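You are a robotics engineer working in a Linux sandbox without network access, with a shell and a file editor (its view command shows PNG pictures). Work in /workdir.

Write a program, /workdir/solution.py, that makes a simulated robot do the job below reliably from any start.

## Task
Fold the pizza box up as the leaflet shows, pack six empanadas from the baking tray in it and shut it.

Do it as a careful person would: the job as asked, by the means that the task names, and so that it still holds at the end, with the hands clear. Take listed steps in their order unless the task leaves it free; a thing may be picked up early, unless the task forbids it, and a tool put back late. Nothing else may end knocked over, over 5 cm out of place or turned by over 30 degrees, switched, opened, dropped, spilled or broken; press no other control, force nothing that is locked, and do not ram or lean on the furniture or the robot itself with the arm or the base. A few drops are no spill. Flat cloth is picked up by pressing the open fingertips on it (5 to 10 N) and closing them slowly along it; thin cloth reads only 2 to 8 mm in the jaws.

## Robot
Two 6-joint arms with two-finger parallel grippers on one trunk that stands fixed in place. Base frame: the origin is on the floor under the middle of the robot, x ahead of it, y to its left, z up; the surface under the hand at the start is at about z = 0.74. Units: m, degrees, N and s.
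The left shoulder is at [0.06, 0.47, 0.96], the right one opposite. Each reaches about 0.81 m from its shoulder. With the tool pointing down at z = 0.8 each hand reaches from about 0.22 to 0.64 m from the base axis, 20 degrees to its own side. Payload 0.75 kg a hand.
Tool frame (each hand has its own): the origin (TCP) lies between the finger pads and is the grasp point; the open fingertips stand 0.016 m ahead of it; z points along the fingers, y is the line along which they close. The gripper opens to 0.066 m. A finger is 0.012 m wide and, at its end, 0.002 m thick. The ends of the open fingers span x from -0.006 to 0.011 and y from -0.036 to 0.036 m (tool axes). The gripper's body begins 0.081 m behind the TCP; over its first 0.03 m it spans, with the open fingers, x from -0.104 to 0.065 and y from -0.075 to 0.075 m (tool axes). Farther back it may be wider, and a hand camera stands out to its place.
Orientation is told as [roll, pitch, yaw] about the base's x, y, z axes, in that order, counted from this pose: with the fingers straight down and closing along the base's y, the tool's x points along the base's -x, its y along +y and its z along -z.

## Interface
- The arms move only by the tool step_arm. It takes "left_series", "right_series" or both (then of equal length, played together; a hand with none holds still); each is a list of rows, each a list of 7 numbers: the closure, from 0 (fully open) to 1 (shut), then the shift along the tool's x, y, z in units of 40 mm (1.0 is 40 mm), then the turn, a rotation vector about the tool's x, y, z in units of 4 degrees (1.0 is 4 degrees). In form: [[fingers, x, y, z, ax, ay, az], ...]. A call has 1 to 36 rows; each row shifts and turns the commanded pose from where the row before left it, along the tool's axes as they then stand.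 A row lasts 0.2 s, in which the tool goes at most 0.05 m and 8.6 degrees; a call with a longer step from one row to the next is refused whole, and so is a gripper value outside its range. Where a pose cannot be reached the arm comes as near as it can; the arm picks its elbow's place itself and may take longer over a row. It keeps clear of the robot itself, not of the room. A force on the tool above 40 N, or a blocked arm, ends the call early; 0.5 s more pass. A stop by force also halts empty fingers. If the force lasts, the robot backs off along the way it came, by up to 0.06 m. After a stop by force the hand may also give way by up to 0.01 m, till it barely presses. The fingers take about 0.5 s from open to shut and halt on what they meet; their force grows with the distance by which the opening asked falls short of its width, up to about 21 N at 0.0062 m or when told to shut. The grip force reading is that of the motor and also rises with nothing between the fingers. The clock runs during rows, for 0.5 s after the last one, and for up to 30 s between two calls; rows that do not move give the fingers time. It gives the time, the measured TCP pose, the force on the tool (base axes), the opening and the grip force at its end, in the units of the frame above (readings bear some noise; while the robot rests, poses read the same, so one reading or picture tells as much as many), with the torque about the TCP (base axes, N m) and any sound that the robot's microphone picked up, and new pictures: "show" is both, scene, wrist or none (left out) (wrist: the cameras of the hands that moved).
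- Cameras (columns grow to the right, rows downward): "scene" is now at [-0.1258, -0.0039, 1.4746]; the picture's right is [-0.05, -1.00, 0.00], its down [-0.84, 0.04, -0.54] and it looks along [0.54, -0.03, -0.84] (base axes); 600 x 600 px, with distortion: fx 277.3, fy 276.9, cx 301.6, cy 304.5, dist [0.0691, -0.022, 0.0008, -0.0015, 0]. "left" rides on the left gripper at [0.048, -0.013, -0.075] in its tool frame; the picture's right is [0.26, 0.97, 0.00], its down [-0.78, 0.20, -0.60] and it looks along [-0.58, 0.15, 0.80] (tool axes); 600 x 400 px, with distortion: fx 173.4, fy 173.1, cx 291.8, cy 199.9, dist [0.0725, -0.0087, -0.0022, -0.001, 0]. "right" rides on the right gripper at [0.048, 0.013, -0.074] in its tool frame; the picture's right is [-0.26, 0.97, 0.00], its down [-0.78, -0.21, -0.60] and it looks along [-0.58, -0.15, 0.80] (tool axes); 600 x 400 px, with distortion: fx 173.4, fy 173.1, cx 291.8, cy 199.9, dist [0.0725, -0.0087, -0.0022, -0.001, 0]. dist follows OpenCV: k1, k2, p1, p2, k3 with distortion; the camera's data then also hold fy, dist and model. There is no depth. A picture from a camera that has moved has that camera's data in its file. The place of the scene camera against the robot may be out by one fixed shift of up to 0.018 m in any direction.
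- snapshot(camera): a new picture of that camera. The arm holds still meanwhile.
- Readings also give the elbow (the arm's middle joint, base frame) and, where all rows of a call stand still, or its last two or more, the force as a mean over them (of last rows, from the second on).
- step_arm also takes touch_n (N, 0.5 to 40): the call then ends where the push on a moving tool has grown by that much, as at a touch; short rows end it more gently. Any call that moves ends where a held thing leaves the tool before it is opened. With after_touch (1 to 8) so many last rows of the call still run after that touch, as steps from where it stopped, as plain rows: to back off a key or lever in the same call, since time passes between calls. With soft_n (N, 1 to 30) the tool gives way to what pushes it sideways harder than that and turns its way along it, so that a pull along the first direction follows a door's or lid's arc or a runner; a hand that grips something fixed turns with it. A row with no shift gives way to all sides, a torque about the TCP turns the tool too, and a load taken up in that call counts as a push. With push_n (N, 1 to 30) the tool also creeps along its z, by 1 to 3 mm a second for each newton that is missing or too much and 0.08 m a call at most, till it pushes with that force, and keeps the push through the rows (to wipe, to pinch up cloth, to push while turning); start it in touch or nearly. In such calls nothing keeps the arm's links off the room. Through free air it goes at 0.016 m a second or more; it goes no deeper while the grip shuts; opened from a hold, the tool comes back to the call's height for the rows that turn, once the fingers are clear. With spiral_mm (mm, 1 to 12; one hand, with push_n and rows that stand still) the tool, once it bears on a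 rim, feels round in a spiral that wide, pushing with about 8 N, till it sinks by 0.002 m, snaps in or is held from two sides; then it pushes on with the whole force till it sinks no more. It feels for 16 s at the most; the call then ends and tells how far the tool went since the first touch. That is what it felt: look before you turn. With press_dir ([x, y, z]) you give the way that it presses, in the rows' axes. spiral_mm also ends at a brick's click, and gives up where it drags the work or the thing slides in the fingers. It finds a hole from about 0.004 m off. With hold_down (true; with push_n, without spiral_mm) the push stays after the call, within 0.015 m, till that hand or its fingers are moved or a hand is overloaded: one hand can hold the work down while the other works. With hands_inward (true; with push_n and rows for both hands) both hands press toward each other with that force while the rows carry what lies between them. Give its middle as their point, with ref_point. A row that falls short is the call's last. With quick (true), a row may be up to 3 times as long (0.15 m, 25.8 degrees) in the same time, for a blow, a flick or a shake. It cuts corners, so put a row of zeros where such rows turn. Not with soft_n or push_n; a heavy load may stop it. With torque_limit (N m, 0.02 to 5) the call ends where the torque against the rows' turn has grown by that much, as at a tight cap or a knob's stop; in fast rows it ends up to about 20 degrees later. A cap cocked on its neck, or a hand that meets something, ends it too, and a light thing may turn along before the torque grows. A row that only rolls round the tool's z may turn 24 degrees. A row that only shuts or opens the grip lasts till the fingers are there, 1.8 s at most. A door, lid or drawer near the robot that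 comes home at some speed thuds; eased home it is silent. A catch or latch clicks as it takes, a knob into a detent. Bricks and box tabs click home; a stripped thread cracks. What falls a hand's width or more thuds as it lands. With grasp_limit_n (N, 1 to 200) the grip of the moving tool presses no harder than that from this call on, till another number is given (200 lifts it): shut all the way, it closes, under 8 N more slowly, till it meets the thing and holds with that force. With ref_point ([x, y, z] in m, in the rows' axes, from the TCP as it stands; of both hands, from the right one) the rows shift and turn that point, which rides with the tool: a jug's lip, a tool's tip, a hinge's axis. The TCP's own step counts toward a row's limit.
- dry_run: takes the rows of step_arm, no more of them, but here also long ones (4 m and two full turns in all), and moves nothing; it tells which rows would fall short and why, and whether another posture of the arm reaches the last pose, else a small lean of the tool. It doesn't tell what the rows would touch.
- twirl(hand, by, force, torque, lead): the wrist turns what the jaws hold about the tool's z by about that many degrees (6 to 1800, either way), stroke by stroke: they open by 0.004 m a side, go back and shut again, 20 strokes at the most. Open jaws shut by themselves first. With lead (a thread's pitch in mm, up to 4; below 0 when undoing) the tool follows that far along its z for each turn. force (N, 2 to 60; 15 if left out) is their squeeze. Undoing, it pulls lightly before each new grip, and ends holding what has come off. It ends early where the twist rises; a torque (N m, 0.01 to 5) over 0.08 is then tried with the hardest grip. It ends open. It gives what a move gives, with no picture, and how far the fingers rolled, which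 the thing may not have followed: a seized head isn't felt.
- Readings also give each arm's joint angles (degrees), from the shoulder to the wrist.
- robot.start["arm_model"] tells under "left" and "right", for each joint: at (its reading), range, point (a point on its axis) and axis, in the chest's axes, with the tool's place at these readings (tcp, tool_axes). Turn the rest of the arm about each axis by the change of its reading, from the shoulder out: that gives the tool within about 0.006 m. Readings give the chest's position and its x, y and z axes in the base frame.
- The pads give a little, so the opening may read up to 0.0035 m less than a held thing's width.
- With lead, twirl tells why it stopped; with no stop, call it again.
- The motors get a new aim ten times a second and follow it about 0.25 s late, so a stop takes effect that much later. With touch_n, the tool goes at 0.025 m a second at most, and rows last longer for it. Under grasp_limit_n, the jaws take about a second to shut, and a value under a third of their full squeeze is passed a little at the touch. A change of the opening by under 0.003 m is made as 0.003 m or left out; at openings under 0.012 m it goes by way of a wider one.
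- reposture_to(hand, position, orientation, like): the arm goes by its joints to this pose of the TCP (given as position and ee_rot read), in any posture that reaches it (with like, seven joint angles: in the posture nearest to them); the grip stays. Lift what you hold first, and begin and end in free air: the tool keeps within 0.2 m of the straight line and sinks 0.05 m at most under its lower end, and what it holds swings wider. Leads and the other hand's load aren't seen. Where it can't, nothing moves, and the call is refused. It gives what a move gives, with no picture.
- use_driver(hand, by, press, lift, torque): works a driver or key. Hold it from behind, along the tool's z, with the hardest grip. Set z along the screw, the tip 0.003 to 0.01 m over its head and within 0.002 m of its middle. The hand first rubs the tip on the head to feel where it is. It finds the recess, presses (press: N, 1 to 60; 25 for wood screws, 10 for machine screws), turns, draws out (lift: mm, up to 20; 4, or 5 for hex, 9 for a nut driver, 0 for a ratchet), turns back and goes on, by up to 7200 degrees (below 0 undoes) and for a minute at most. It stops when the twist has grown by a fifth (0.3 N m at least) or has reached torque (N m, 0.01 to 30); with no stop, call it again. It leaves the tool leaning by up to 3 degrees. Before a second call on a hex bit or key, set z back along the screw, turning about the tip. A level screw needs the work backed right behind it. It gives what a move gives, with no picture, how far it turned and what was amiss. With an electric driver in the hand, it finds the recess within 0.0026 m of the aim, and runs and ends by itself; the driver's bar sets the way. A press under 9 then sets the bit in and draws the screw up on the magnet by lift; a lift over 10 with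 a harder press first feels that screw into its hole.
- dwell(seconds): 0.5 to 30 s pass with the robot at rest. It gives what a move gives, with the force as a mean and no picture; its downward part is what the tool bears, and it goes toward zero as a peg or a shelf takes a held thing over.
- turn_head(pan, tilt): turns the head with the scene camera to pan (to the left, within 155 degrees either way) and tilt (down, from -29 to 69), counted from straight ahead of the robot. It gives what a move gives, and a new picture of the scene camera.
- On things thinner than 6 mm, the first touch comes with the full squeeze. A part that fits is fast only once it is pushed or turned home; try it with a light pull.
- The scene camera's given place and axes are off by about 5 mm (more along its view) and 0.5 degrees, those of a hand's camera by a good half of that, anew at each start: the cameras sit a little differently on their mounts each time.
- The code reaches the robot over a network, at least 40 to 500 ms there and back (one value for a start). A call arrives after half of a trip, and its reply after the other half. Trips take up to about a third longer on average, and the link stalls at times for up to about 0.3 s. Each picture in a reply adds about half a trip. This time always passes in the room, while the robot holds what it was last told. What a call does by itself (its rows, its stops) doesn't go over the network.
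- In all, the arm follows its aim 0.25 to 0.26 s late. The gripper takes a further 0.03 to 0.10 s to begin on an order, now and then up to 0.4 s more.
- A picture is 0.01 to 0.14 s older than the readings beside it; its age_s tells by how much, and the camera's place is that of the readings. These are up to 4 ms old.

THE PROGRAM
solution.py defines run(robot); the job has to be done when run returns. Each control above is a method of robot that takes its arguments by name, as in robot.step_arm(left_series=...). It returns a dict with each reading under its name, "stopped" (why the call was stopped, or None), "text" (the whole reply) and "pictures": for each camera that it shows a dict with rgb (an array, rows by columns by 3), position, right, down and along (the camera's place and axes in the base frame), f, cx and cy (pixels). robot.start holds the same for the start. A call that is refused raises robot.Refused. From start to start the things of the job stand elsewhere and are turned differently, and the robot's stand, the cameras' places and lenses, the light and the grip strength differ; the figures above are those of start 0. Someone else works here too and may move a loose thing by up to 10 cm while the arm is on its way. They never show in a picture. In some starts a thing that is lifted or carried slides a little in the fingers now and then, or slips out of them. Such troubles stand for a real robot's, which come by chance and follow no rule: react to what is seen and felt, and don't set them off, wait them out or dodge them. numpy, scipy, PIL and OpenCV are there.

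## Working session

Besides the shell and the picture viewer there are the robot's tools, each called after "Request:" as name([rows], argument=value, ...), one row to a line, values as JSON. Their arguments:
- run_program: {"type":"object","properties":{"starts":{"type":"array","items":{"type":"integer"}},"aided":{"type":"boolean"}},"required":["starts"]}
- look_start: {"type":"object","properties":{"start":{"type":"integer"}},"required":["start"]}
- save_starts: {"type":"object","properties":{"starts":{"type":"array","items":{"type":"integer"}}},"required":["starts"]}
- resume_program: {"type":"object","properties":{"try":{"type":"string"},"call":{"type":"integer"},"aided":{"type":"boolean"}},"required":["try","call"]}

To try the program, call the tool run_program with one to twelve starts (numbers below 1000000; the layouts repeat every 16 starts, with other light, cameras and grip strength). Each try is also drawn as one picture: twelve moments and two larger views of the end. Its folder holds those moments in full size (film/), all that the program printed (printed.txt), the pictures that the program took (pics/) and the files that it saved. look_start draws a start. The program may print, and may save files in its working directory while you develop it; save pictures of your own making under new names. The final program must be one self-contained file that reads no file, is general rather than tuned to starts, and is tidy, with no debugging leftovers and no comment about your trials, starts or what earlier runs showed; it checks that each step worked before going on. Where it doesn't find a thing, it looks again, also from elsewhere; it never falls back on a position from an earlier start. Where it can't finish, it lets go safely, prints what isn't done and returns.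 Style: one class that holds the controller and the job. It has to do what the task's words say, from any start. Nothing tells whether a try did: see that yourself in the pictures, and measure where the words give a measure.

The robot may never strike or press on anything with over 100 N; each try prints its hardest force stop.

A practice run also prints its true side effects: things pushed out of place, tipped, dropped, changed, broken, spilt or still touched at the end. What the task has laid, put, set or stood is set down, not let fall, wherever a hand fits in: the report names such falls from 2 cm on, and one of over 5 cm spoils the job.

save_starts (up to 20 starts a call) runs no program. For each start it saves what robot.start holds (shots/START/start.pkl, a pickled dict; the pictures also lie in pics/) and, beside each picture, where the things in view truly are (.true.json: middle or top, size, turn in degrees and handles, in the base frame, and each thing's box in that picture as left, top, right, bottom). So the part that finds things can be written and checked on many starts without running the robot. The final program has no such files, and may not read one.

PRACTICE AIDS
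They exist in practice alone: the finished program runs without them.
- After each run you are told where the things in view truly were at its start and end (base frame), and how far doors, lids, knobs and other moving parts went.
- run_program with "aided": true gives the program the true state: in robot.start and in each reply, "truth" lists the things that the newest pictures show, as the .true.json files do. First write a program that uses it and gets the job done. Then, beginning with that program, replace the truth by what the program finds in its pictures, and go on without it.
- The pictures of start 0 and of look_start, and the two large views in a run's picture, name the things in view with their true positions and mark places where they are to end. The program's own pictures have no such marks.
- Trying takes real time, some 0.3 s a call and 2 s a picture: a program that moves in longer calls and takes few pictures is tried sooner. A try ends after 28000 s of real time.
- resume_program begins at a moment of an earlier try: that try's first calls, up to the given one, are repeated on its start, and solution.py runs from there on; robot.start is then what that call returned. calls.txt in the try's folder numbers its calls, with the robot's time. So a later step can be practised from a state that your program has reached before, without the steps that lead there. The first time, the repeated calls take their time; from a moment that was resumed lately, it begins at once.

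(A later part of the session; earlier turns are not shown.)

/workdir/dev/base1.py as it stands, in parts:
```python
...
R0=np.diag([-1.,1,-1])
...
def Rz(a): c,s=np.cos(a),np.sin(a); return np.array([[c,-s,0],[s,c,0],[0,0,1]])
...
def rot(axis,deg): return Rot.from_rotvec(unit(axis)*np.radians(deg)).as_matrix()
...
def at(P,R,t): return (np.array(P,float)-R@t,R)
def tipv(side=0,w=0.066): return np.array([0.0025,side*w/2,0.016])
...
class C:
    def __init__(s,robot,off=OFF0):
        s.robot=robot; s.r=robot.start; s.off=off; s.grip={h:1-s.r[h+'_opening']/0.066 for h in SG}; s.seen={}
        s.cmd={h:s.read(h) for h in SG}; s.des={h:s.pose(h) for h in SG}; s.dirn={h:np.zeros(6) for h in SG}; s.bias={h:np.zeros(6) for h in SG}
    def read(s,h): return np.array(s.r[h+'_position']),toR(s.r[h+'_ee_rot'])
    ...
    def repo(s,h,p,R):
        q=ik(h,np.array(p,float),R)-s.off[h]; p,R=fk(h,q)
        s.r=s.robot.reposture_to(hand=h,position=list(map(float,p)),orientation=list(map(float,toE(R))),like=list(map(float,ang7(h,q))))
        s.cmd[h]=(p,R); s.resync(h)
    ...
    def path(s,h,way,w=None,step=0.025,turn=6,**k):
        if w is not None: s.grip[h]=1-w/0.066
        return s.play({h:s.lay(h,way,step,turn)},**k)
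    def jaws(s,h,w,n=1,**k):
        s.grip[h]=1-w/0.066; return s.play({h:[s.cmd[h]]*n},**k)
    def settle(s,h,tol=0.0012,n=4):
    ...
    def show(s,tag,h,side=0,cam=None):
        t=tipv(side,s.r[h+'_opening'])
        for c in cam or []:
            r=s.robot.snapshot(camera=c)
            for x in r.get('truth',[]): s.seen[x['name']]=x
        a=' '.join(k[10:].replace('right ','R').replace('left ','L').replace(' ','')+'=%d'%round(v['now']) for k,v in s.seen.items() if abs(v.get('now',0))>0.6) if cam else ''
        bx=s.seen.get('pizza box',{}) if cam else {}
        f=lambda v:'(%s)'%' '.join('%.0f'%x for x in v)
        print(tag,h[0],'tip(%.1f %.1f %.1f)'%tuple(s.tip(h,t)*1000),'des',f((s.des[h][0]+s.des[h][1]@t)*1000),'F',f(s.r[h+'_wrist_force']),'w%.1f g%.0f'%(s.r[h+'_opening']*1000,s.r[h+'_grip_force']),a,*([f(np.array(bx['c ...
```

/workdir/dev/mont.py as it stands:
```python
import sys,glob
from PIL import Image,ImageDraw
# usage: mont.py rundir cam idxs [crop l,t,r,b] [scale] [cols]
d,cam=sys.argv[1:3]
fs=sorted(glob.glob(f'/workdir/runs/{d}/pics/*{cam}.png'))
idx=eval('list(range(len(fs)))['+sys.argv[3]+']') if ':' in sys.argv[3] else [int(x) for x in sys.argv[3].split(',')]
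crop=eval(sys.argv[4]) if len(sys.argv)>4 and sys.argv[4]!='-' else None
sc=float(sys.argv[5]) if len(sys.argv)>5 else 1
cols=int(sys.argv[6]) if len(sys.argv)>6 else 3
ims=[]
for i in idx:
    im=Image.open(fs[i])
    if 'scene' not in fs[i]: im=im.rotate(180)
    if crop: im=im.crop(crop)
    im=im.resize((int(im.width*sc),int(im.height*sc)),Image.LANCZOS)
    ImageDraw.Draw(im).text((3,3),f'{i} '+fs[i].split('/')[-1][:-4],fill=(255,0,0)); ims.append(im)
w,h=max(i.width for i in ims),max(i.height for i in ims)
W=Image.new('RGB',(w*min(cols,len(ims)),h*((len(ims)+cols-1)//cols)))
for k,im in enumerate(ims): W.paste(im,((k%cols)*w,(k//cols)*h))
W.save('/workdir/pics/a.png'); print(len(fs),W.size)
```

Request:
run_program(starts=[0], aided=true)

```text
start 0: the program ran to its end; ended at 39 s after 18 calls; force stops 0; side effects: none; picture: runs/012_start0/film.png
truly, at the start (base frame, m): pizza box middle [0.43, -0.1, 0.741], turned -180.0 degrees; empanada middle [0.49, 0.329, 0.757], turned -161.0 degrees; pizza box inside top [0.43, -0.102, 0.743], turned -180.0 degrees; empanada middle [0.427, 0.233, 0.757], turned 10.0 degrees; empanada middle [0.407, 0.307, 0.757], turned 21.0 degrees; empanada middle [0.51, 0.255, 0.757], turned 18.0 degrees; empanada middle [0.593, 0.277, 0.757], turned -168.0 degrees; empanada middle [0.574, 0.351, 0.757], turned 8.0 degrees; pizza box right side middle [0.299, -0.1, 0.741], turned to 0.0 degrees (shut 90.0, open 0.0); baking tray middle [0.5, 0.292, 0.746], turned -75.0 degrees; pizza box right front ear middle [0.299, 0.037, 0.741], turned to -0.0 degrees (shut 90.0, open 0.0); pizza box front wall middle [0.43, 0.036, 0.741], turned to -0.0 degrees (shut 90.0, open 0.0); pizza box wall top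 middle [0.43, 0.064, 0.741], turned to 0.0 degrees (shut 90.0, open 0.0); pizza box inner wall middle [0.43, 0.091, 0.741], turned to 0.0 degrees (shut 90.0, open 0.0); pizza box right back ear middle [0.299, -0.236, 0.741], turned to 0.0 degrees (shut 90.0, open 0.0); pizza box back wall middle [0.43, -0.237, 0.741], turned to -0.0 degrees (shut 90.0, open 0.0)
truly, at the end (base frame, m): pizza box middle [0.454, -0.089, 0.741], turned -180.0 degrees; empanada middle [0.49, 0.329, 0.757], turned -161.0 degrees; pizza box inside top [0.454, -0.091, 0.743], turned -180.0 degrees; empanada middle [0.427, 0.233, 0.757], turned 10.0 degrees; empanada middle [0.407, 0.307, 0.757], turned 21.0 degrees; empanada middle [0.51, 0.255, 0.757], turned 18.0 degrees; empanada middle [0.593, 0.277, 0.757], turned -168.0 degrees; empanada middle [0.574, 0.351, 0.757], turned 8.0 degrees; pizza box right side middle [0.323, -0.089, 0.742], turned to 0.0 degrees (shut 90.0, open 0.0); pizza box right back ear middle [0.324, -0.225, 0.742], turned to 0.3 degrees (shut 90.0, open 0.0); pizza box right front ear middle [0.323, 0.048, 0.742], turned to 0.4 degrees (shut 90.0, open 0.0); pizza box back wall middle [0.455, -0.225, 0.741], turned to 0.0 degrees (shut 90.0, open 0.0); pizza box front wall middle [0.454, 0.047, 0.742], turned to 0.2 degrees (shut 90.0, open 0.0); baking tray middle [0.5, 0.292, 0.746], turned -75.0 degrees; pizza box wall top middle [0.454, 0.075, 0.742], turned to -0.0 degrees (shut 90.0, open 0.0); pizza box right lid wing middle [0.334, -0.36, 0.742], turned to 0.1 degrees (shut 90.0, open 0.0)
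truly, parts that move: pizza box right side turns from 90 (shut) to 0 (open) degrees: 0 at the start, 0 to 0 on the way, 0 at the end; pizza box right front ear turns from 90 (shut) to 0 (open) degrees: -0 at the start, -0 to 0.4 on the way, 0.4 at the end; pizza box front wall turns from 90 (shut) to 0 (open) degrees: -0 at the start, -0 to 0.2 on the way, 0.2 at the end; pizza box wall top turns from 90 (shut) to 0 (open) degrees: 0 at the start, 0 to 0 on the way, -0 at the end; pizza box inner wall turns from 90 (shut) to 0 (open) degrees: 0 at the start, 0 to 0 on the way, -0 at the end; pizza box right back ear turns from 90 (shut) to 0 (open) degrees: 0 at the start, 0 to 0.3 on the way, 0.3 at the end; pizza box back wall turns from 90 (shut) to 0 (open) degrees: -0 at the start, -0 to -0 on the way, 0 at the end; pizza box right lid wing turns from 90 (shut) to 0 (open) degrees: 0 at the start, 0 to 0.1 on the way, 0.1 at the end
3
hover r tip(334.0 -122.3 749.9) des (335 -120 752) F (-3 -4 3) w66.0 g0  (430 -100 741) -180.0 0
dn r tip(334.2 -121.9 744.5) des (335 -120 737) F (-6 -8 22) w66.0 g0 
dn r tip(268.3 -121.6 741.3) des (269 -120 734) F (-6 -8 22) w66.0 g0 
close r tip(320.2 -120.0 743.6) des (326 -120 737) F (-8 -9 22) w47.1 g10 
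close r tip(273.1 -120.2 741.3) des (279 -120 734) F (-8 -9 22) w47.1 g10 
rot15 r tip(318.0 -116.7 744.9) des (316 -120 742) F (-3 -3 4) w6.9 g0  (431 -94 741) -180.0 0
open r tip(339.1 -111.3 744.4) des (343 -120 735) F (-6 -3 15) w63.8 g0  (453 -88 741) -180.0 0
up r tip(337.7 -121.2 839.4) des (338 -120 839) F (0 -1 -5) w66.0 g0  (454 -89 741) -180.0 0
later r tip(337.7 -121.2 839.4) des (338 -120 839) F (0 -1 -5) w66.0 g0  (454 -89 741) -180.0 0
```

```bash
cd /workdir/dev; cat base1.py > ../solution.py; cat >> ../solution.py <<'E'
def run(robot):
    b=C(robot); h='right'; y=-0.12
    b.repo('left',[0.33,0.3,0.95],R0)
    b.repo(h,[0.33,y,0.9],Rz(np.pi/2)@R0)
    RR=lambda a: rot(Y,a)@Rz(np.pi/2)@R0
    R=RR(-1.7); xi=0.335
    b.path(h,[at([xi,y,0.78],R,TM),at([xi,y,0.752],R,TM)]); print(b.settle(h)); b.show('hover',h,-1,['right'])
    b.path(h,[at([xi,y,0.735],R,TM)],step=0.003); b.show('dn',h,-1); b.show('dn',h,1)
    b.jaws(h,0,grasp_limit_n=10); b.show('close',h,-1); b.show('close',h,1)
    w=b.r[h+'_opening']
    if w<0.055: return
    for a in (15,25,35):
        b.path(h,[at([xi,y,0.735],RR(a),tipv(-1,w))],turn=4); b.show('rot%d'%a,h,-1,['right']); b.show('rot%d'%a,h,1)
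        w=b.r[h+'_opening']
        if w<0.04: break
    b.jaws(h,0.066); b.show('open',h,-1,['right'])
    b.path(h,[at([xi,y,0.84],RR(a),tipv(-1,0.059))]); b.show('up',h,-1,['right'])
    robot.dwell(seconds=10); b.show('later',h,-1,['right'])
E
```

```text
(no output)
```

Request:
run_program(starts=[0], aided=true)

```text
start 0: the program ran to its end; ended at 35 s after 15 calls; force stops 0; side effects: none; picture: runs/013_start0/film.png
truly, at the start (base frame, m): pizza box middle [0.43, -0.1, 0.741], turned -180.0 degrees; empanada middle [0.49, 0.329, 0.757], turned -161.0 degrees; pizza box inside top [0.43, -0.102, 0.743], turned -180.0 degrees; empanada middle [0.427, 0.233, 0.757], turned 10.0 degrees; empanada middle [0.407, 0.307, 0.757], turned 21.0 degrees; empanada middle [0.51, 0.255, 0.757], turned 18.0 degrees; empanada middle [0.593, 0.277, 0.757], turned -168.0 degrees; empanada middle [0.574, 0.351, 0.757], turned 8.0 degrees; pizza box right side middle [0.299, -0.1, 0.741], turned to 0.0 degrees (shut 90.0, open 0.0); baking tray middle [0.5, 0.292, 0.746], turned -75.0 degrees; pizza box right front ear middle [0.299, 0.037, 0.741], turned to -0.0 degrees (shut 90.0, open 0.0); pizza box front wall middle [0.43, 0.036, 0.741], turned to -0.0 degrees (shut 90.0, open 0.0); pizza box wall top middle [0.43, 0.064, 0.741], turned to 0.0 degrees (shut 90.0, open 0.0); pizza box inner wall middle [0.43, 0.091, 0.741], turned to 0.0 degrees (shut 90.0, open 0.0); pizza box right back ear middle [0.299, -0.236, 0.741], turned to 0.0 degrees (shut 90.0, open 0.0); pizza box back wall middle [0.43, -0.237, 0.741], turned to -0.0 degrees (shut 90.0, open 0.0)
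truly, at the end (base frame, m): pizza box middle [0.439, -0.095, 0.741], turned 179.0 degrees; empanada middle [0.49, 0.329, 0.757], turned -161.0 degrees; pizza box inside top [0.439, -0.097, 0.743], turned 179.0 degrees; empanada middle [0.427, 0.233, 0.757], turned 10.0 degrees; empanada middle [0.407, 0.307, 0.757], turned 21.0 degrees; empanada middle [0.51, 0.255, 0.757], turned 18.0 degrees; empanada middle [0.593, 0.277, 0.757], turned -168.0 degrees; empanada middle [0.574, 0.351, 0.757], turned 8.0 degrees; pizza box right side middle [0.307, -0.094, 0.742], turned to 0.1 degrees (shut 90.0, open 0.0); pizza box right back ear middle [0.306, -0.229, 0.742], turned to 0.1 degrees (shut 90.0, open 0.0); pizza box right front ear middle [0.309, 0.044, 0.742], turned to 0.1 degrees (shut 90.0, open 0.0); pizza box back wall middle [0.437, -0.232, 0.741], turned to 0.0 degrees (shut 90.0, open 0.0); pizza box front wall middle [0.44, 0.041, 0.742], turned to 0.1 degrees (shut 90.0, open 0.0); pizza box wall top middle [0.441, 0.069, 0.742], turned to 0.0 degrees (shut 90.0, open 0.0); baking tray middle [0.5, 0.292, 0.746], turned -75.0 degrees; pizza box inner wall middle [0.441, 0.096, 0.742], turned to -0.0 degrees (shut 90.0, open 0.0)
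truly, parts that move: pizza box right side turns from 90 (shut) to 0 (open) degrees: 0 at the start, 0 to 0.1 on the way, 0.1 at the end; pizza box right front ear turns from 90 (shut) to 0 (open) degrees: -0 at the start, -0 to 0.1 on the way, 0.1 at the end; pizza box front wall turns from 90 (shut) to 0 (open) degrees: -0 at the start, -0 to 0.1 on the way, 0.1 at the end; pizza box wall top turns from 90 (shut) to 0 (open) degrees: 0 at the start, 0 to 0 on the way, 0 at the end; pizza box inner wall turns from 90 (shut) to 0 (open) degrees: 0 at the start, 0 to 0 on the way, -0 at the end; pizza box right back ear turns from 90 (shut) to 0 (open) degrees: 0 at the start, 0 to 0.1 on the way, 0.1 at the end; pizza box back wall turns from 90 (shut) to 0 (open) degrees: -0 at the start, -0 to 0.1 on the way, 0 at the end; pizza box right lid wing turns from 90 (shut) to 0 (open) degrees: 0 at the start, 0 to 0 on the way, 0 at the end
1
hover r tip(335.6 -120.6 751.1) des (335 -120 752) F (-4 -7 3) w66.0 g0  (430 -100 741) -180.0 0
dn r tip(337.0 -117.6 743.7) des (335 -120 735) F (-6 -10 17) w65.3 g0 
dn r tip(271.8 -117.1 741.4) des (269 -120 733) F (-6 -10 17) w65.3 g0 
close r tip(336.0 -116.2 743.8) des (332 -120 735) F (-5 -9 15) w59.0 g10 
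close r tip(277.0 -115.8 741.4) des (273 -120 733) F (-5 -9 15) w59.0 g10 
rot15 r tip(330.2 -115.5 744.7) des (325 -120 738) F (-1 -4 8) w37.7 g0  (423 -96 741) -179.0 0
rot15 r tip(293.7 -115.3 754.1) des (288 -120 748) F (-1 -4 8) w37.7 g0 
open r tip(337.2 -111.0 744.3) des (338 -120 734) F (-6 -4 12) w64.2 g0  (438 -94 741) 179.0 0
up r tip(338.3 -118.9 841.2) des (338 -120 839) F (-1 0 -5) w66.0 g0  (439 -95 741) 179.0 0
later r tip(338.3 -118.9 841.2) des (338 -120 839) F (-1 0 -5) w66.0 g0  (439 -95 741) 179.0 0
```

```bash
cd /workdir/dev; sed -i "s/+'=%d'%round(v\['now'\])/+'=%.1f'%v['now']/" base1.py; cat base1.py > ../solution.py; cat >> ../solution.py <<'E'
def run(robot):
    b=C(robot); h='right'; y=-0.12
    b.repo('left',[0.33,0.3,0.95],R0)
    b.repo(h,[0.33,y,0.9],Rz(np.pi/2)@R0)
    RR=lambda a: rot(Y,a)@Rz(np.pi/2)@R0
    R=RR(-1.8); xi=0.333
    b.path(h,[at([xi,y,0.78],R,TM),at([xi,y,0.752],R,TM)]); print(b.settle(h)); b.show('hover',h,-1,['right'])
    y-=0.004; xi-=0.002
    b.path(h,[at([xi,y,0.732],R,TM)],step=0.003); b.show('dn',h,-1); b.show('dn',h,1)
    b.jaws(h,0,grasp_limit_n=16); b.show('close',h,-1,['right']); b.show('close',h,1)
    w=b.r[h+'_opening']
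    if w<0.05: return
    for a in (0,2,4,6,8,10,13,16,20,25,30,35):
        b.path(h,[at([xi,y,0.732],RR(a),tipv(-1,w))],turn=4); b.show('rot%d'%a,h,1,['right'])
        w=b.r[h+'_opening']
        if w<0.05: break
    b.jaws(h,0.066); b.show('open',h,-1,['right'])
    b.path(h,[at([xi,y,0.84],RR(a),tipv(-1,0.059))]); b.show('up',h,-1,['right'])
    robot.dwell(seconds=10); b.show('later',h,-1,['right'])
E
```

```text
(no output)
```

Request:
run_program(starts=[0], aided=true)

```text
start 0: the program ran to its end; ended at 49 s after 32 calls; force stops 0; side effects: none; picture: runs/014_start0/film.png
truly, at the start (base frame, m): pizza box middle [0.43, -0.1, 0.741], turned -180.0 degrees; empanada middle [0.49, 0.329, 0.757], turned -161.0 degrees; pizza box inside top [0.43, -0.102, 0.743], turned -180.0 degrees; empanada middle [0.427, 0.233, 0.757], turned 10.0 degrees; empanada middle [0.407, 0.307, 0.757], turned 21.0 degrees; empanada middle [0.51, 0.255, 0.757], turned 18.0 degrees; empanada middle [0.593, 0.277, 0.757], turned -168.0 degrees; empanada middle [0.574, 0.351, 0.757], turned 8.0 degrees; pizza box right side middle [0.299, -0.1, 0.741], turned to 0.0 degrees (shut 90.0, open 0.0); baking tray middle [0.5, 0.292, 0.746], turned -75.0 degrees; pizza box right front ear middle [0.299, 0.037, 0.741], turned to -0.0 degrees (shut 90.0, open 0.0); pizza box front wall middle [0.43, 0.036, 0.741], turned to -0.0 degrees (shut 90.0, open 0.0); pizza box wall top middle [0.43, 0.064, 0.741], turned to 0.0 degrees (shut 90.0, open 0.0); pizza box inner wall middle [0.43, 0.091, 0.741], turned to 0.0 degrees (shut 90.0, open 0.0); pizza box right back ear middle [0.299, -0.236, 0.741], turned to 0.0 degrees (shut 90.0, open 0.0);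 pizza box back wall middle [0.43, -0.237, 0.741], turned to -0.0 degrees (shut 90.0, open 0.0)
truly, at the end (base frame, m): pizza box middle [0.441, -0.101, 0.741], turned 178.0 degrees; empanada middle [0.49, 0.329, 0.757], turned -161.0 degrees; pizza box inside top [0.441, -0.102, 0.743], turned 178.0 degrees; empanada middle [0.427, 0.233, 0.757], turned 10.0 degrees; empanada middle [0.407, 0.307, 0.757], turned 21.0 degrees; empanada middle [0.51, 0.255, 0.757], turned 18.0 degrees; empanada middle [0.593, 0.277, 0.757], turned -168.0 degrees; empanada middle [0.574, 0.351, 0.757], turned 8.0 degrees; pizza box right side middle [0.31, -0.097, 0.742], turned to 0.7 degrees (shut 90.0, open 0.0); pizza box right back ear middle [0.306, -0.232, 0.742], turned to 0.3 degrees (shut 90.0, open 0.0); pizza box right front ear middle [0.314, 0.041, 0.742], turned to 0.3 degrees (shut 90.0, open 0.0); pizza box back wall middle [0.437, -0.237, 0.742], turned to 0.0 degrees (shut 90.0, open 0.0); pizza box front wall middle [0.445, 0.036, 0.742], turned to 0.2 degrees (shut 90.0, open 0.0); pizza box wall top middle [0.446, 0.064, 0.742], turned to -0.0 degrees (shut 90.0, open 0.0); baking tray middle [0.5, 0.292, 0.746], turned -75.0 degrees; pizza box inner wall middle [0.446, 0.091, 0.742], turned to -0.0 degrees (shut 90.0, open 0.0)
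truly, parts that move: pizza box right side turns from 90 (shut) to 0 (open) degrees: 0 at the start, 0 to 15.4 on the way, 0.7 at the end; pizza box right front ear turns from 90 (shut) to 0 (open) degrees: -0 at the start, -0 to 0.3 on the way, 0.3 at the end; pizza box front wall turns from 90 (shut) to 0 (open) degrees: -0 at the start, -0 to 0.3 on the way, 0.2 at the end; pizza box wall top turns from 90 (shut) to 0 (open) degrees: 0 at the start, 0 to 0 on the way, -0 at the end; pizza box inner wall turns from 90 (shut) to 0 (open) degrees: 0 at the start, 0 to 0 on the way, -0 at the end; pizza box right back ear turns from 90 (shut) to 0 (open) degrees: 0 at the start, 0 to 0.3 on the way, 0.3 at the end; pizza box back wall turns from 90 (shut) to 0 (open) degrees: -0 at the start, -0 to 0.1 on the way, 0 at the end; pizza box right lid wing turns from 90 (shut) to 0 (open) degrees: 0 at the start, 0 to 0.1 on the way, 0.1 at the end
3
hover r tip(333.8 -120.1 752.0) des (333 -120 752) F (5 9 -4) w66.0 g0  (430 -100 741) -180.0 0
dn r tip(333.2 -121.5 744.0) des (331 -124 732) F (-2 -3 23) w66.0 g0 
dn r tip(267.3 -121.2 741.3) des (265 -124 730) F (-2 -3 23) w66.0 g0 
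close r tip(327.7 -120.5 743.8) des (325 -124 732) F (-2 -1 22) w54.1 g16  (427 -100 741) 180.0 0
close r tip(273.6 -120.4 741.3) des (271 -124 730) F (-2 -1 22) w54.1 g16 
rot0 r tip(279.0 -116.9 743.2) des (278 -124 732) F (-8 -7 16) w51.3 g11 Rside=2.2 (433 -97 741) 179.0 0
rot2 r tip(279.4 -116.8 744.9) des (280 -124 734) F (-10 -9 19) w51.2 g14 Rside=4.3 (433 -97 741) 179.0 0
rot4 r tip(279.7 -116.7 746.6) des (280 -124 736) F (-9 -8 17) w51.1 g14 Rside=6.3 (433 -97 741) 179.0 0
rot6 r tip(280.1 -116.6 748.6) des (280 -124 737) F (-10 -8 18) w51.0 g14 Rside=8.6 (433 -97 741) 179.0 0
rot8 r tip(280.1 -116.5 750.6) des (280 -124 739) F (-10 -8 17) w51.0 g14 Rside=10.8 (433 -97 741) 179.0 0
rot10 r tip(280.7 -116.2 752.1) des (281 -124 741) F (-9 -8 17) w50.8 g14 Rside=12.9 (433 -97 741) 179.0 0
rot13 r tip(281.2 -116.1 754.9) des (282 -124 743) F (-8 -8 16) w50.6 g14 Rside=15.4 (433 -97 741) 179.0 0
rot16 r tip(300.7 -117.0 750.4) des (296 -124 742) F (-3 -6 5) w21.2 g2  (419 -98 741) 180.0 0
open r tip(332.5 -110.7 744.1) des (337 -124 730) F (-8 -3 16) w63.1 g0 Rside=0.7 (439 -100 741) 178.0 0
up r tip(335.6 -125.3 839.5) des (334 -124 839) F (-1 -1 -6) w65.7 g0 Rside=0.7 (441 -101 741) 178.0 0
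later r tip(335.6 -125.3 839.5) des (334 -124 839) F (-1 -1 -6) w65.7 g0 Rside=0.7 (441 -101 741) 178.0 0
```

```bash
cd /workdir; python3 dev/mont.py 014_start0 right 2,3,5,7,8,9 "(170,170,430,330)" 2 3; cat runs/014_start0/calls.txt | tail -22 | cut -c1-200
```

```text
14 (1560, 640)
11 19.7 s step_arm
12 20.1 s snapshot
13 21.3 s step_arm
14 21.7 s snapshot
15 23.1 s step_arm
16 23.4 s snapshot
17 24.8 s step_arm
18 25.2 s snapshot
19 26.5 s step_arm
20 26.9 s snapshot
21 28.3 s step_arm
22 28.7 s snapshot
23 30.0 s step_arm
24 30.4 s snapshot
25 32.3 s step_arm
26 32.7 s snapshot
27 34.4 s step_arm
28 34.8 s snapshot
29 37.0 s step_arm
30 37.4 s snapshot
31 48.5 s dwell
32 48.9 s snapshot
```

View /workdir/pics/a.png

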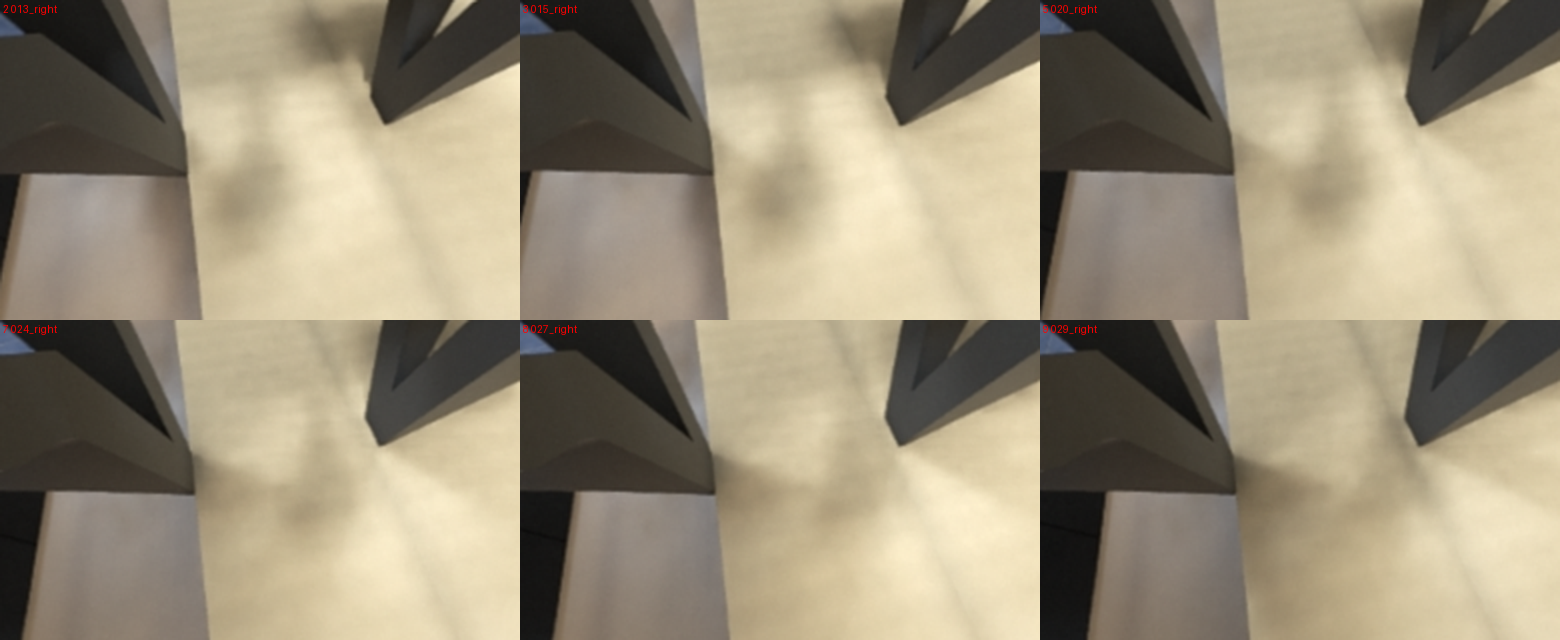

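```bash
cd /workdir/dev; python3 - <<'E'
s=open('base1.py').read()
s=s.replace("'w%.1f g%.0f'%","'T(%.2f %.2f %.2f)'%tuple(s.r[h+'_torque']),'w%.1f g%.0f'%")
open('base1.py','w').write(s)
E
cat base1.py > ../solution.py; cat >> ../solution.py <<'E'
def run(robot):
    b=C(robot); h='right'; y=-0.12
    b.repo('left',[0.33,0.3,0.95],R0)
    b.repo(h,[0.33,y,0.9],Rz(np.pi/2)@R0)
    RR=lambda a: rot(Y,a)@Rz(np.pi/2)@R0
    bx=0.43
    for cyc in range(3):
        R=RR(-1.6); xi=bx-0.095; y=-0.12
        b.path(h,[at([xi,y,0.78],R,TM),at([xi,y,0.752],R,TM)],w=0.066); b.settle(h)
        y-=0.005; xi-=0.002; z=0.731
        b.path(h,[at([xi,y,z],R,TM)],step=0.003); b.show('dn',h,1)
        b.jaws(h,0,grasp_limit_n=7); b.show('close',h,1,['right'])
        w=b.r[h+'_opening']
        if w>0.05:
          for a,n in ((2,10),(6,15),(10,20),(14,20),(18,20),(22,20),(26,20),(30,20)):
            b.path(h,[at([xi,y,z],RR(a),tipv(-1,w))],turn=4,grasp_limit_n=n); b.show('rot%d'%a,h,1,['right'])
            w=b.r[h+'_opening']
            if w<0.05: break
        b.path(h,[at([xi,y,0.78],RR(a),tipv(-1,0.059))]); b.show('up',h,-1,['right'])
        bx=b.seen['pizza box']['centre'][0]
E
```

```text
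(no output)
```

Request:
run_program(starts=[0], aided=true)

```text
start 0: the program ran to its end; ended at 66 s after 43 calls; force stops 1, the hardest at 40 N; side effects: none; picture: runs/015_start0/film.png
truly, at the start (base frame, m): pizza box middle [0.43, -0.1, 0.741], turned -180.0 degrees; empanada middle [0.49, 0.329, 0.757], turned -161.0 degrees; pizza box inside top [0.43, -0.102, 0.743], turned -180.0 degrees; empanada middle [0.427, 0.233, 0.757], turned 10.0 degrees; empanada middle [0.407, 0.307, 0.757], turned 21.0 degrees; empanada middle [0.51, 0.255, 0.757], turned 18.0 degrees; empanada middle [0.593, 0.277, 0.757], turned -168.0 degrees; empanada middle [0.574, 0.351, 0.757], turned 8.0 degrees; pizza box right side middle [0.299, -0.1, 0.741], turned to 0.0 degrees (shut 90.0, open 0.0); baking tray middle [0.5, 0.292, 0.746], turned -75.0 degrees; pizza box right front ear middle [0.299, 0.037, 0.741], turned to -0.0 degrees (shut 90.0, open 0.0); pizza box front wall middle [0.43, 0.036, 0.741], turned to -0.0 degrees (shut 90.0, open 0.0); pizza box wall top middle [0.43, 0.064, 0.741], turned to 0.0 degrees (shut 90.0, open 0.0); pizza box inner wall middle [0.43, 0.091, 0.741], turned to 0.0 degrees (shut 90.0, open 0.0); pizza box right back ear middle [0.299, -0.236, 0.741], turned to 0.0 degrees (shut 90.0, open 0.0); pizza box back wall middle [0.43, -0.237, 0.741], turned to -0.0 degrees (shut 90.0, open 0.0)
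truly, at the end (base frame, m): pizza box middle [0.405, -0.097, 0.741], turned 180.0 degrees; empanada middle [0.49, 0.329, 0.757], turned -161.0 degrees; pizza box inside top [0.405, -0.099, 0.743], turned 180.0 degrees; empanada middle [0.427, 0.233, 0.757], turned 10.0 degrees; empanada middle [0.407, 0.307, 0.757], turned 21.0 degrees; empanada middle [0.51, 0.255, 0.757], turned 18.0 degrees; empanada middle [0.593, 0.277, 0.757], turned -168.0 degrees; empanada middle [0.574, 0.351, 0.757], turned 8.0 degrees; pizza box right side middle [0.273, -0.097, 0.742], turned to 0.2 degrees (shut 90.0, open 0.0); pizza box right back ear middle [0.273, -0.233, 0.742], turned to 0.2 degrees (shut 90.0, open 0.0); pizza box right front ear middle [0.274, 0.04, 0.742], turned to 0.1 degrees (shut 90.0, open 0.0); pizza box back wall middle [0.404, -0.234, 0.742], turned to 0.0 degrees (shut 90.0, open 0.0); pizza box front wall middle [0.405, 0.039, 0.742], turned to 0.3 degrees (shut 90.0, open 0.0); pizza box wall top middle [0.405, 0.067, 0.742], turned to -0.0 degrees (shut 90.0, open 0.0); pizza box inner wall middle [0.405, 0.094, 0.742], turned to -0.0 degrees (shut 90.0, open 0.0); pizza box right lid wing middle [0.283, -0.368, 0.742], turned to 0.1 degrees (shut 90.0, open 0.0)
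truly, parts that move: pizza box right side turns from 90 (shut) to 0 (open) degrees: 0 at the start, 0 to 9.4 on the way, 0.2 at the end; pizza box right front ear turns from 90 (shut) to 0 (open) degrees: -0 at the start, -0 to 0.2 on the way, 0.1 at the end; pizza box front wall turns from 90 (shut) to 0 (open) degrees: -0 at the start, -0 to 0.3 on the way, 0.3 at the end; pizza box wall top turns from 90 (shut) to 0 (open) degrees: 0 at the start, 0 to 0 on the way, -0 at the end; pizza box inner wall turns from 90 (shut) to 0 (open) degrees: 0 at the start, 0 to 0 on the way, -0 at the end; pizza box right back ear turns from 90 (shut) to 0 (open) degrees: 0 at the start, 0 to 0.2 on the way, 0.2 at the end; pizza box back wall turns from 90 (shut) to 0 (open) degrees: -0 at the start, -0 to 0.1 on the way, 0 at the end; pizza box right lid wing turns from 90 (shut) to 0 (open) degrees: 0 at the start, 0 to 0.1 on the way, 0.1 at the end
dn r tip(270.4 -121.1 741.4) des (268 -125 729) F (-3 -4 24) T(-0.47 -0.35 -0.09) w64.9 g0 
close r tip(270.6 -121.1 741.3) des (268 -125 729) F (-1 -2 25) T(-0.45 0.44 0.10) w64.4 g6  (430 -100 741) 180.0 0
rot2 r tip(275.9 -120.6 744.8) des (272 -125 733) F (-9 -11 22) T(-0.18 -0.87 -0.17) w58.4 g8 Rside=3.2 (429 -100 741) -180.0 0
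rot6 r tip(277.0 -119.9 749.2) des (275 -125 737) F (-10 -10 20) T(-0.18 -0.88 -0.20) w58.0 g12 Rside=8.3 (430 -99 741) 180.0 0
rot10 r tip(313.6 -120.5 744.4) des (304 -125 736) F (-2 -5 9) T(-0.05 -0.27 -0.02) w0.0 g16  (412 -101 741) 180.0 0
up r tip(310.9 -123.6 787.1) des (304 -125 785) F (7 7 -4) T(-0.03 0.06 0.15) w0.0 g16  (411 -102 742) 180.0 0
dn r tip(251.6 -120.4 741.4) des (249 -125 729) F (-4 -3 27) T(-0.52 -0.71 -0.18) w64.7 g0 
close r tip(258.2 -120.4 741.5) des (252 -125 729) F (-4 -4 25) T(-0.38 -0.49 -0.13) w58.2 g6  (411 -101 741) 180.0 0
rot2 r tip(258.2 -119.5 745.2) des (256 -125 733) F (-10 -13 24) T(-0.18 -0.91 -0.21) w58.1 g10 Rside=4.6 (412 -101 741) 180.0 0
rot6 r tip(259.3 -119.1 749.4) des (256 -125 737) F (-10 -12 23) T(-0.23 -0.95 -0.34) w57.8 g12 Rside=9.4 (412 -101 741) 180.0 0
rot10 r tip(295.0 -118.3 744.6) des (286 -125 736) F (-1 -3 8) T(0.00 -0.18 0.00) w0.0 g15  (403 -99 741) -180.0 0
up r tip(289.6 -123.6 785.7) des (285 -125 785) F (2 1 -4) T(0.11 -0.05 0.05) w0.0 g15  (402 -100 742) -180.0 0
dn r tip(241.8 -119.5 741.3) des (240 -125 729) F (-2 -3 28) T(-0.51 -0.77 -0.13) w64.7 g0 
close r tip(245.4 -119.2 741.6) des (242 -125 729) F (-2 -4 26) T(-0.52 -0.16 -0.06) w60.8 g6  (402 -99 741) -180.0 0
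rot2 r tip(248.7 -119.0 745.2) des (246 -125 733) F (-11 -13 25) T(-0.22 -0.95 -0.23) w57.3 g8 Rside=4.6 (402 -99 741) -180.0 0
rot6 r tip(249.6 -118.4 749.4) des (248 -125 737) F (-10 -12 22) T(-0.19 -0.98 -0.19) w56.9 g13 Rside=9.4 (402 -99 741) -180.0 0
  >> ['stops so far: 1, the hardest at 40 N', 'stopped in row 1 (right hand): the force on the tool passed its limit at 40 N (the readings are from after the stop); the commanded pose is now the measured one']
rot10 r tip(253.4 -116.6 750.2) des (253 -117 750) F (3 2 1) T(0.07 -0.16 0.04) w52.0 g0  (406 -97 741) 180.0 0
  >> ['stops so far: 1, the hardest at 40 N']
rot14 r tip(281.8 -122.0 744.6) des (280 -125 737) F (-6 -8 3) T(0.02 -0.14 -0.06) w0.0 g12  (405 -97 741) 180.0 0
  >> ['stops so far: 1, the hardest at 40 N']
up r tip(279.6 -122.9 795.2) des (276 -125 787) F (4 5 -4) T(0.12 -0.07 0.02) w0.0 g12  (405 -97 741) 180.0 0
```

```bash
cd /workdir/dev; cat base1.py > ../solution.py; cat >> ../solution.py <<'E'
def run(robot):
    b=C(robot); h='right'; y=-0.12
    b.repo('left',[0.33,0.4,0.95],R0)
    b.repo(h,[0.33,y,0.9],Rz(np.pi/2)@R0)
    # side wall with the rolling trick
    RR=lambda a,be=0: rot(Y,a)@rot(X,be)@Rz(np.pi/2)@R0
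    R=RR(-1.6); xi=0.335
    b.path(h,[at([xi,y,0.78],R,TM),at([xi,y,0.752],R,TM)],w=0.066); b.settle(h)
    y-=0.003; xi-=0.001; z=0.735
    b.path(h,[at([xi,y,z],R,TM)],step=0.003); b.show('dn',h,1)
    b.jaws(h,0,grasp_limit_n=11); b.show('close',h,1,['right'])
    w=b.r[h+'_opening']
    if w>0.05:
        b.path(h,[at([xi,y,z],RR(5),tipv(-1,w))],turn=4); b.show('rot',h,1,['right'])
        for a,be in ((5,15),(5,30),(10,30),(14,30),(18,30),(24,30),(30,30),(36,30)):
            b.path(h,[at([xi,y,z+0.0085*np.sin(np.radians(be))],RR(a,be),tipv(-1,w))],turn=4); b.show('rot%d %d'%(a,be),h,1,['right'])
            w=b.r[h+'_opening']
            if w<0.045: break
    p,R=b.des[h]; b.path(h,[(p+Z*0.01,R)],w=0.066); b.path(h,[(p+Z*0.06,R)]); b.show('up',h,-1,['right'])
    c=np.array(b.seen['pizza box']['centre'])
    # back ear
    RR=lambda a: rot(X,-a)@R0
    x=c[0]-0.127; y=c[1]-0.103
    R=RR(-1.6)
    b.path(h,[at([x,y,0.80],R,TP),at([x,y,0.752],R,TP)],w=0.066); b.settle(h); b.show('hover',h,1,['right'])
    z=0.738
    b.path(h,[at([x,y,z],R,TP)],step=0.003); b.show('dn',h,1);b.show('dn',h,-1)
    b.jaws(h,0,grasp_limit_n=8); b.show('close',h,-1,['right'])
    w=b.r[h+'_opening']
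    if w>0.05:
        for a in (6,14,22,30,40):
            b.path(h,[at([x,y,z],RR(a),tipv(1,w))],turn=4); b.show('rot%d'%(a),h,-1,['right'])
            w=b.r[h+'_opening']
            if w<0.045: break
    p,R=b.des[h]; b.path(h,[(p+Z*0.01,R)],w=0.066); b.path(h,[(p+Z*0.06,R)]); b.show('up',h,-1,['right'])
    robot.dwell(seconds=20); b.show('later',h,-1,['right','scene'])
E
```

```text
(no output)
```

Request:
run_program(starts=[0], aided=true)

```text
start 0: the program ran to its end; ended at 72 s after 33 calls; force stops 0; side effects: none; picture: runs/016_start0/film.png
truly, at the start (base frame, m): pizza box middle [0.43, -0.1, 0.741], turned -180.0 degrees; empanada middle [0.49, 0.329, 0.757], turned -161.0 degrees; pizza box inside top [0.43, -0.102, 0.743], turned -180.0 degrees; empanada middle [0.427, 0.233, 0.757], turned 10.0 degrees; empanada middle [0.407, 0.307, 0.757], turned 21.0 degrees; empanada middle [0.51, 0.255, 0.757], turned 18.0 degrees; empanada middle [0.593, 0.277, 0.757], turned -168.0 degrees; empanada middle [0.574, 0.351, 0.757], turned 8.0 degrees; pizza box right side middle [0.299, -0.1, 0.741], turned to 0.0 degrees (shut 90.0, open 0.0); baking tray middle [0.5, 0.292, 0.746], turned -75.0 degrees; pizza box right front ear middle [0.299, 0.037, 0.741], turned to -0.0 degrees (shut 90.0, open 0.0); pizza box front wall middle [0.43, 0.036, 0.741], turned to -0.0 degrees (shut 90.0, open 0.0); pizza box wall top middle [0.43, 0.064, 0.741], turned to 0.0 degrees (shut 90.0, open 0.0); pizza box inner wall middle [0.43, 0.091, 0.741], turned to 0.0 degrees (shut 90.0, open 0.0); pizza box right back ear middle [0.299, -0.236, 0.741], turned to 0.0 degrees (shut 90.0, open 0.0); pizza box back wall middle [0.43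, -0.237, 0.741], turned to -0.0 degrees (shut 90.0, open 0.0)
truly, at the end (base frame, m): pizza box middle [0.435, -0.09, 0.742], turned 178.0 degrees; empanada middle [0.49, 0.329, 0.757], turned -161.0 degrees; pizza box inside top [0.435, -0.092, 0.743], turned 178.0 degrees; empanada middle [0.427, 0.233, 0.757], turned 10.0 degrees; empanada middle [0.407, 0.307, 0.757], turned 21.0 degrees; empanada middle [0.51, 0.255, 0.757], turned 18.0 degrees; empanada middle [0.593, 0.277, 0.757], turned -168.0 degrees; empanada middle [0.574, 0.351, 0.757], turned 8.0 degrees; pizza box right back ear middle [0.3, -0.222, 0.745], turned to 6.6 degrees (shut 90.0, open 0.0); pizza box right side middle [0.303, -0.087, 0.742], turned to -0.0 degrees (shut 90.0, open 0.0); pizza box back wall middle [0.431, -0.227, 0.742], turned to -0.0 degrees (shut 90.0, open 0.0); pizza box right lid wing middle [0.306, -0.358, 0.742], turned to 0.0 degrees (shut 90.0, open 0.0); pizza box lid middle [0.427, -0.358, 0.742], turned to 0.0 degrees (shut 90.0, open 0.0); pizza box left back ear middle [0.562, -0.23, 0.742], turned to 0.1 degrees (shut 90.0, open 0.0); pizza box right front ear middle [0.307, 0.051, 0.742], turned to 0.1 degrees (shut 90.0, open 0.0); baking tray middle [0.5, 0.292, 0.746], turned -75.0 degrees
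truly, parts that move: pizza box right side turns from 90 (shut) to 0 (open) degrees: 0 at the start, -0.1 to 8.4 on the way, -0 at the end; pizza box right front ear turns from 90 (shut) to 0 (open) degrees: -0 at the start, -0 to 0.1 on the way, 0.1 at the end; pizza box front wall turns from 90 (shut) to 0 (open) degrees: -0 at the start, -0 to 0.1 on the way, 0.1 at the end; pizza box wall top turns from 90 (shut) to 0 (open) degrees: 0 at the start, 0 to 0 on the way, -0 at the end; pizza box inner wall turns from 90 (shut) to 0 (open) degrees: 0 at the start, 0 to 0 on the way, -0 at the end; pizza box right back ear turns from 90 (shut) to 0 (open) degrees: 0 at the start, 0 to 27.5 on the way, 6.6 at the end; pizza box back wall turns from 90 (shut) to 0 (open) degrees: -0 at the start, -0 to 0.1 on the way, -0 at the end; pizza box left side turns from 90 (shut) to 0 (open) degrees: 0 at the start, 0 to 0 on the way, 0 at the end
dn r tip(269.8 -120.0 741.4) des (268 -123 733) F (-2 -4 18) T(-0.21 -0.22 -0.06) w65.5 g0 
close r tip(274.8 -119.9 741.3) des (272 -123 733) F (-1 1 17) T(-0.37 -0.24 0.19) w58.4 g10  (428 -100 741) -180.0 0
rot r tip(277.2 -118.0 748.6) des (276 -123 740) F (-10 -9 14) T(-0.06 -0.73 -0.03) w57.8 g11 Rside=8.4 (430 -98 741) -180.0 0
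rot5 15 r tip(295.0 -117.7 747.9) des (290 -123 741) F (5 6 0) T(-0.01 -0.03 0.01) w30.3 g0  (421 -98 741) -180.0 0
up r tip(338.7 -121.7 797.4) des (338 -123 797) F (-0 1 -4) T(-0.02 -0.02 0.06) w66.0 g0  (430 -99 741) 180.0 0
hover r tip(303.2 -201.4 752.7) des (303 -202 752) F (0 2 3) T(-0.07 0.09 0.02) w66.0 g0  (430 -99 741) 180.0 0
dn r tip(303.2 -201.6 743.5) des (303 -202 738) F (-2 -2 18) T(0.30 0.26 0.05) w65.8 g0 
dn r tip(303.3 -267.4 741.2) des (303 -268 736) F (-2 -2 18) T(0.30 0.26 0.05) w65.8 g0 
close r tip(303.6 -266.9 741.1) des (303 -268 736) F (-3 -3 19) T(0.44 0.30 0.03) w65.5 g8  (430 -99 742) 180.0 0
rot6 r tip(303.8 -265.4 750.2) des (303 -267 745) F (-10 -9 17) T(0.62 -0.03 0.03) w65.3 g8 Rbackear=9.7 (431 -99 742) 179.0 0
rot14 r tip(304.1 -263.1 759.4) des (303 -265 754) F (-7 -9 14) T(0.60 0.03 0.17) w64.5 g7 Rbackear=19.4 (431 -99 742) 179.0 0
rot22 r tip(304.6 -259.6 767.0) des (303 -259 761) F (-4 -8 12) T(0.32 0.09 0.04) w59.2 g6 Rbackear=6.0 (432 -94 742) 179.0 0
rot30 r tip(303.5 -234.1 758.1) des (303 -236 758) F (-5 -8 3) T(0.20 0.04 0.06) w19.2 g0 Rbackear=6.5 (432 -96 741) 180.0 0
up r tip(302.6 -253.8 828.9) des (303 -256 829) F (0 -2 -5) T(0.06 -0.13 -0.05) w65.5 g0 Rbackear=6.6 (435 -90 742) 178.0 0
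later r tip(302.6 -253.8 828.9) des (303 -256 829) F (0 -2 -5) T(0.06 -0.13 -0.05) w65.5 g0 Rbackear=6.6 (435 -90 742) 178.0 0
```

```bash
cd /workdir/dev; cat base1.py > ../solution.py; cat >> ../solution.py <<'E'
def run(robot):
    b=C(robot); h='right'
    b.repo('left',[0.33,0.4,0.95],R0)
    b.repo(h,[0.33,-0.2,0.9],R0)
    b.show('start',h,1,['right'])
    def box():
        t=b.seen['pizza box']; return np.array(t['centre'])*[1,1,0],Rz(np.radians(t['yaw']+180))
    def go(tag,a0,angs,N,z,d):
        c,B=box(); P=c+B@[-0.127,-0.109+d,0]
        RR=lambda a: B@rot(X,-a)@R0
        R=RR(a0)
        b.path(h,[at(P+Z*0.81,R,TP)],w=0.066); b.path(h,[at(P+Z*0.752,R,TP)]); b.settle(h)
        b.path(h,[at(P+Z*z,R,TP)],step=0.003); b.show('dn',h,-1)
        b.jaws(h,0,grasp_limit_n=N); b.show('close',h,-1,['right'])
        for a in angs:
            w=b.r[h+'_opening']
            b.path(h,[at(P+Z*z,RR(a),tipv(1,w))],turn=4); b.show('rot%d'%(a),h,-1,['right'])
        w=b.r[h+'_opening']; R=b.des[h][1]
        b.path(h,[at(P+Z*0.748,R,tipv(1,w))])
        for k in (0.006,0.012,0.03):
            ww=min(0.066,w+k); b.path(h,[at(P+Z*0.748,R,tipv(1,ww))],w=ww)
        b.show('open',h,-1,['right'])
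        p,R=b.des[h]; b.path(h,[(p-R[:,2]*0.07,R)]); b.show('up',h,-1,['right'])
    go('r1',-1.6,(12,24,36),11,0.734,0.005)
    go('r2',0,(12,24),11,0.736,0.004)
    go('r3',0,(15,30),20,0.738,0.004)
    robot.dwell(seconds=30); b.show('later',h,-1,['right','scene'])
E
```

```text
(no output)
```

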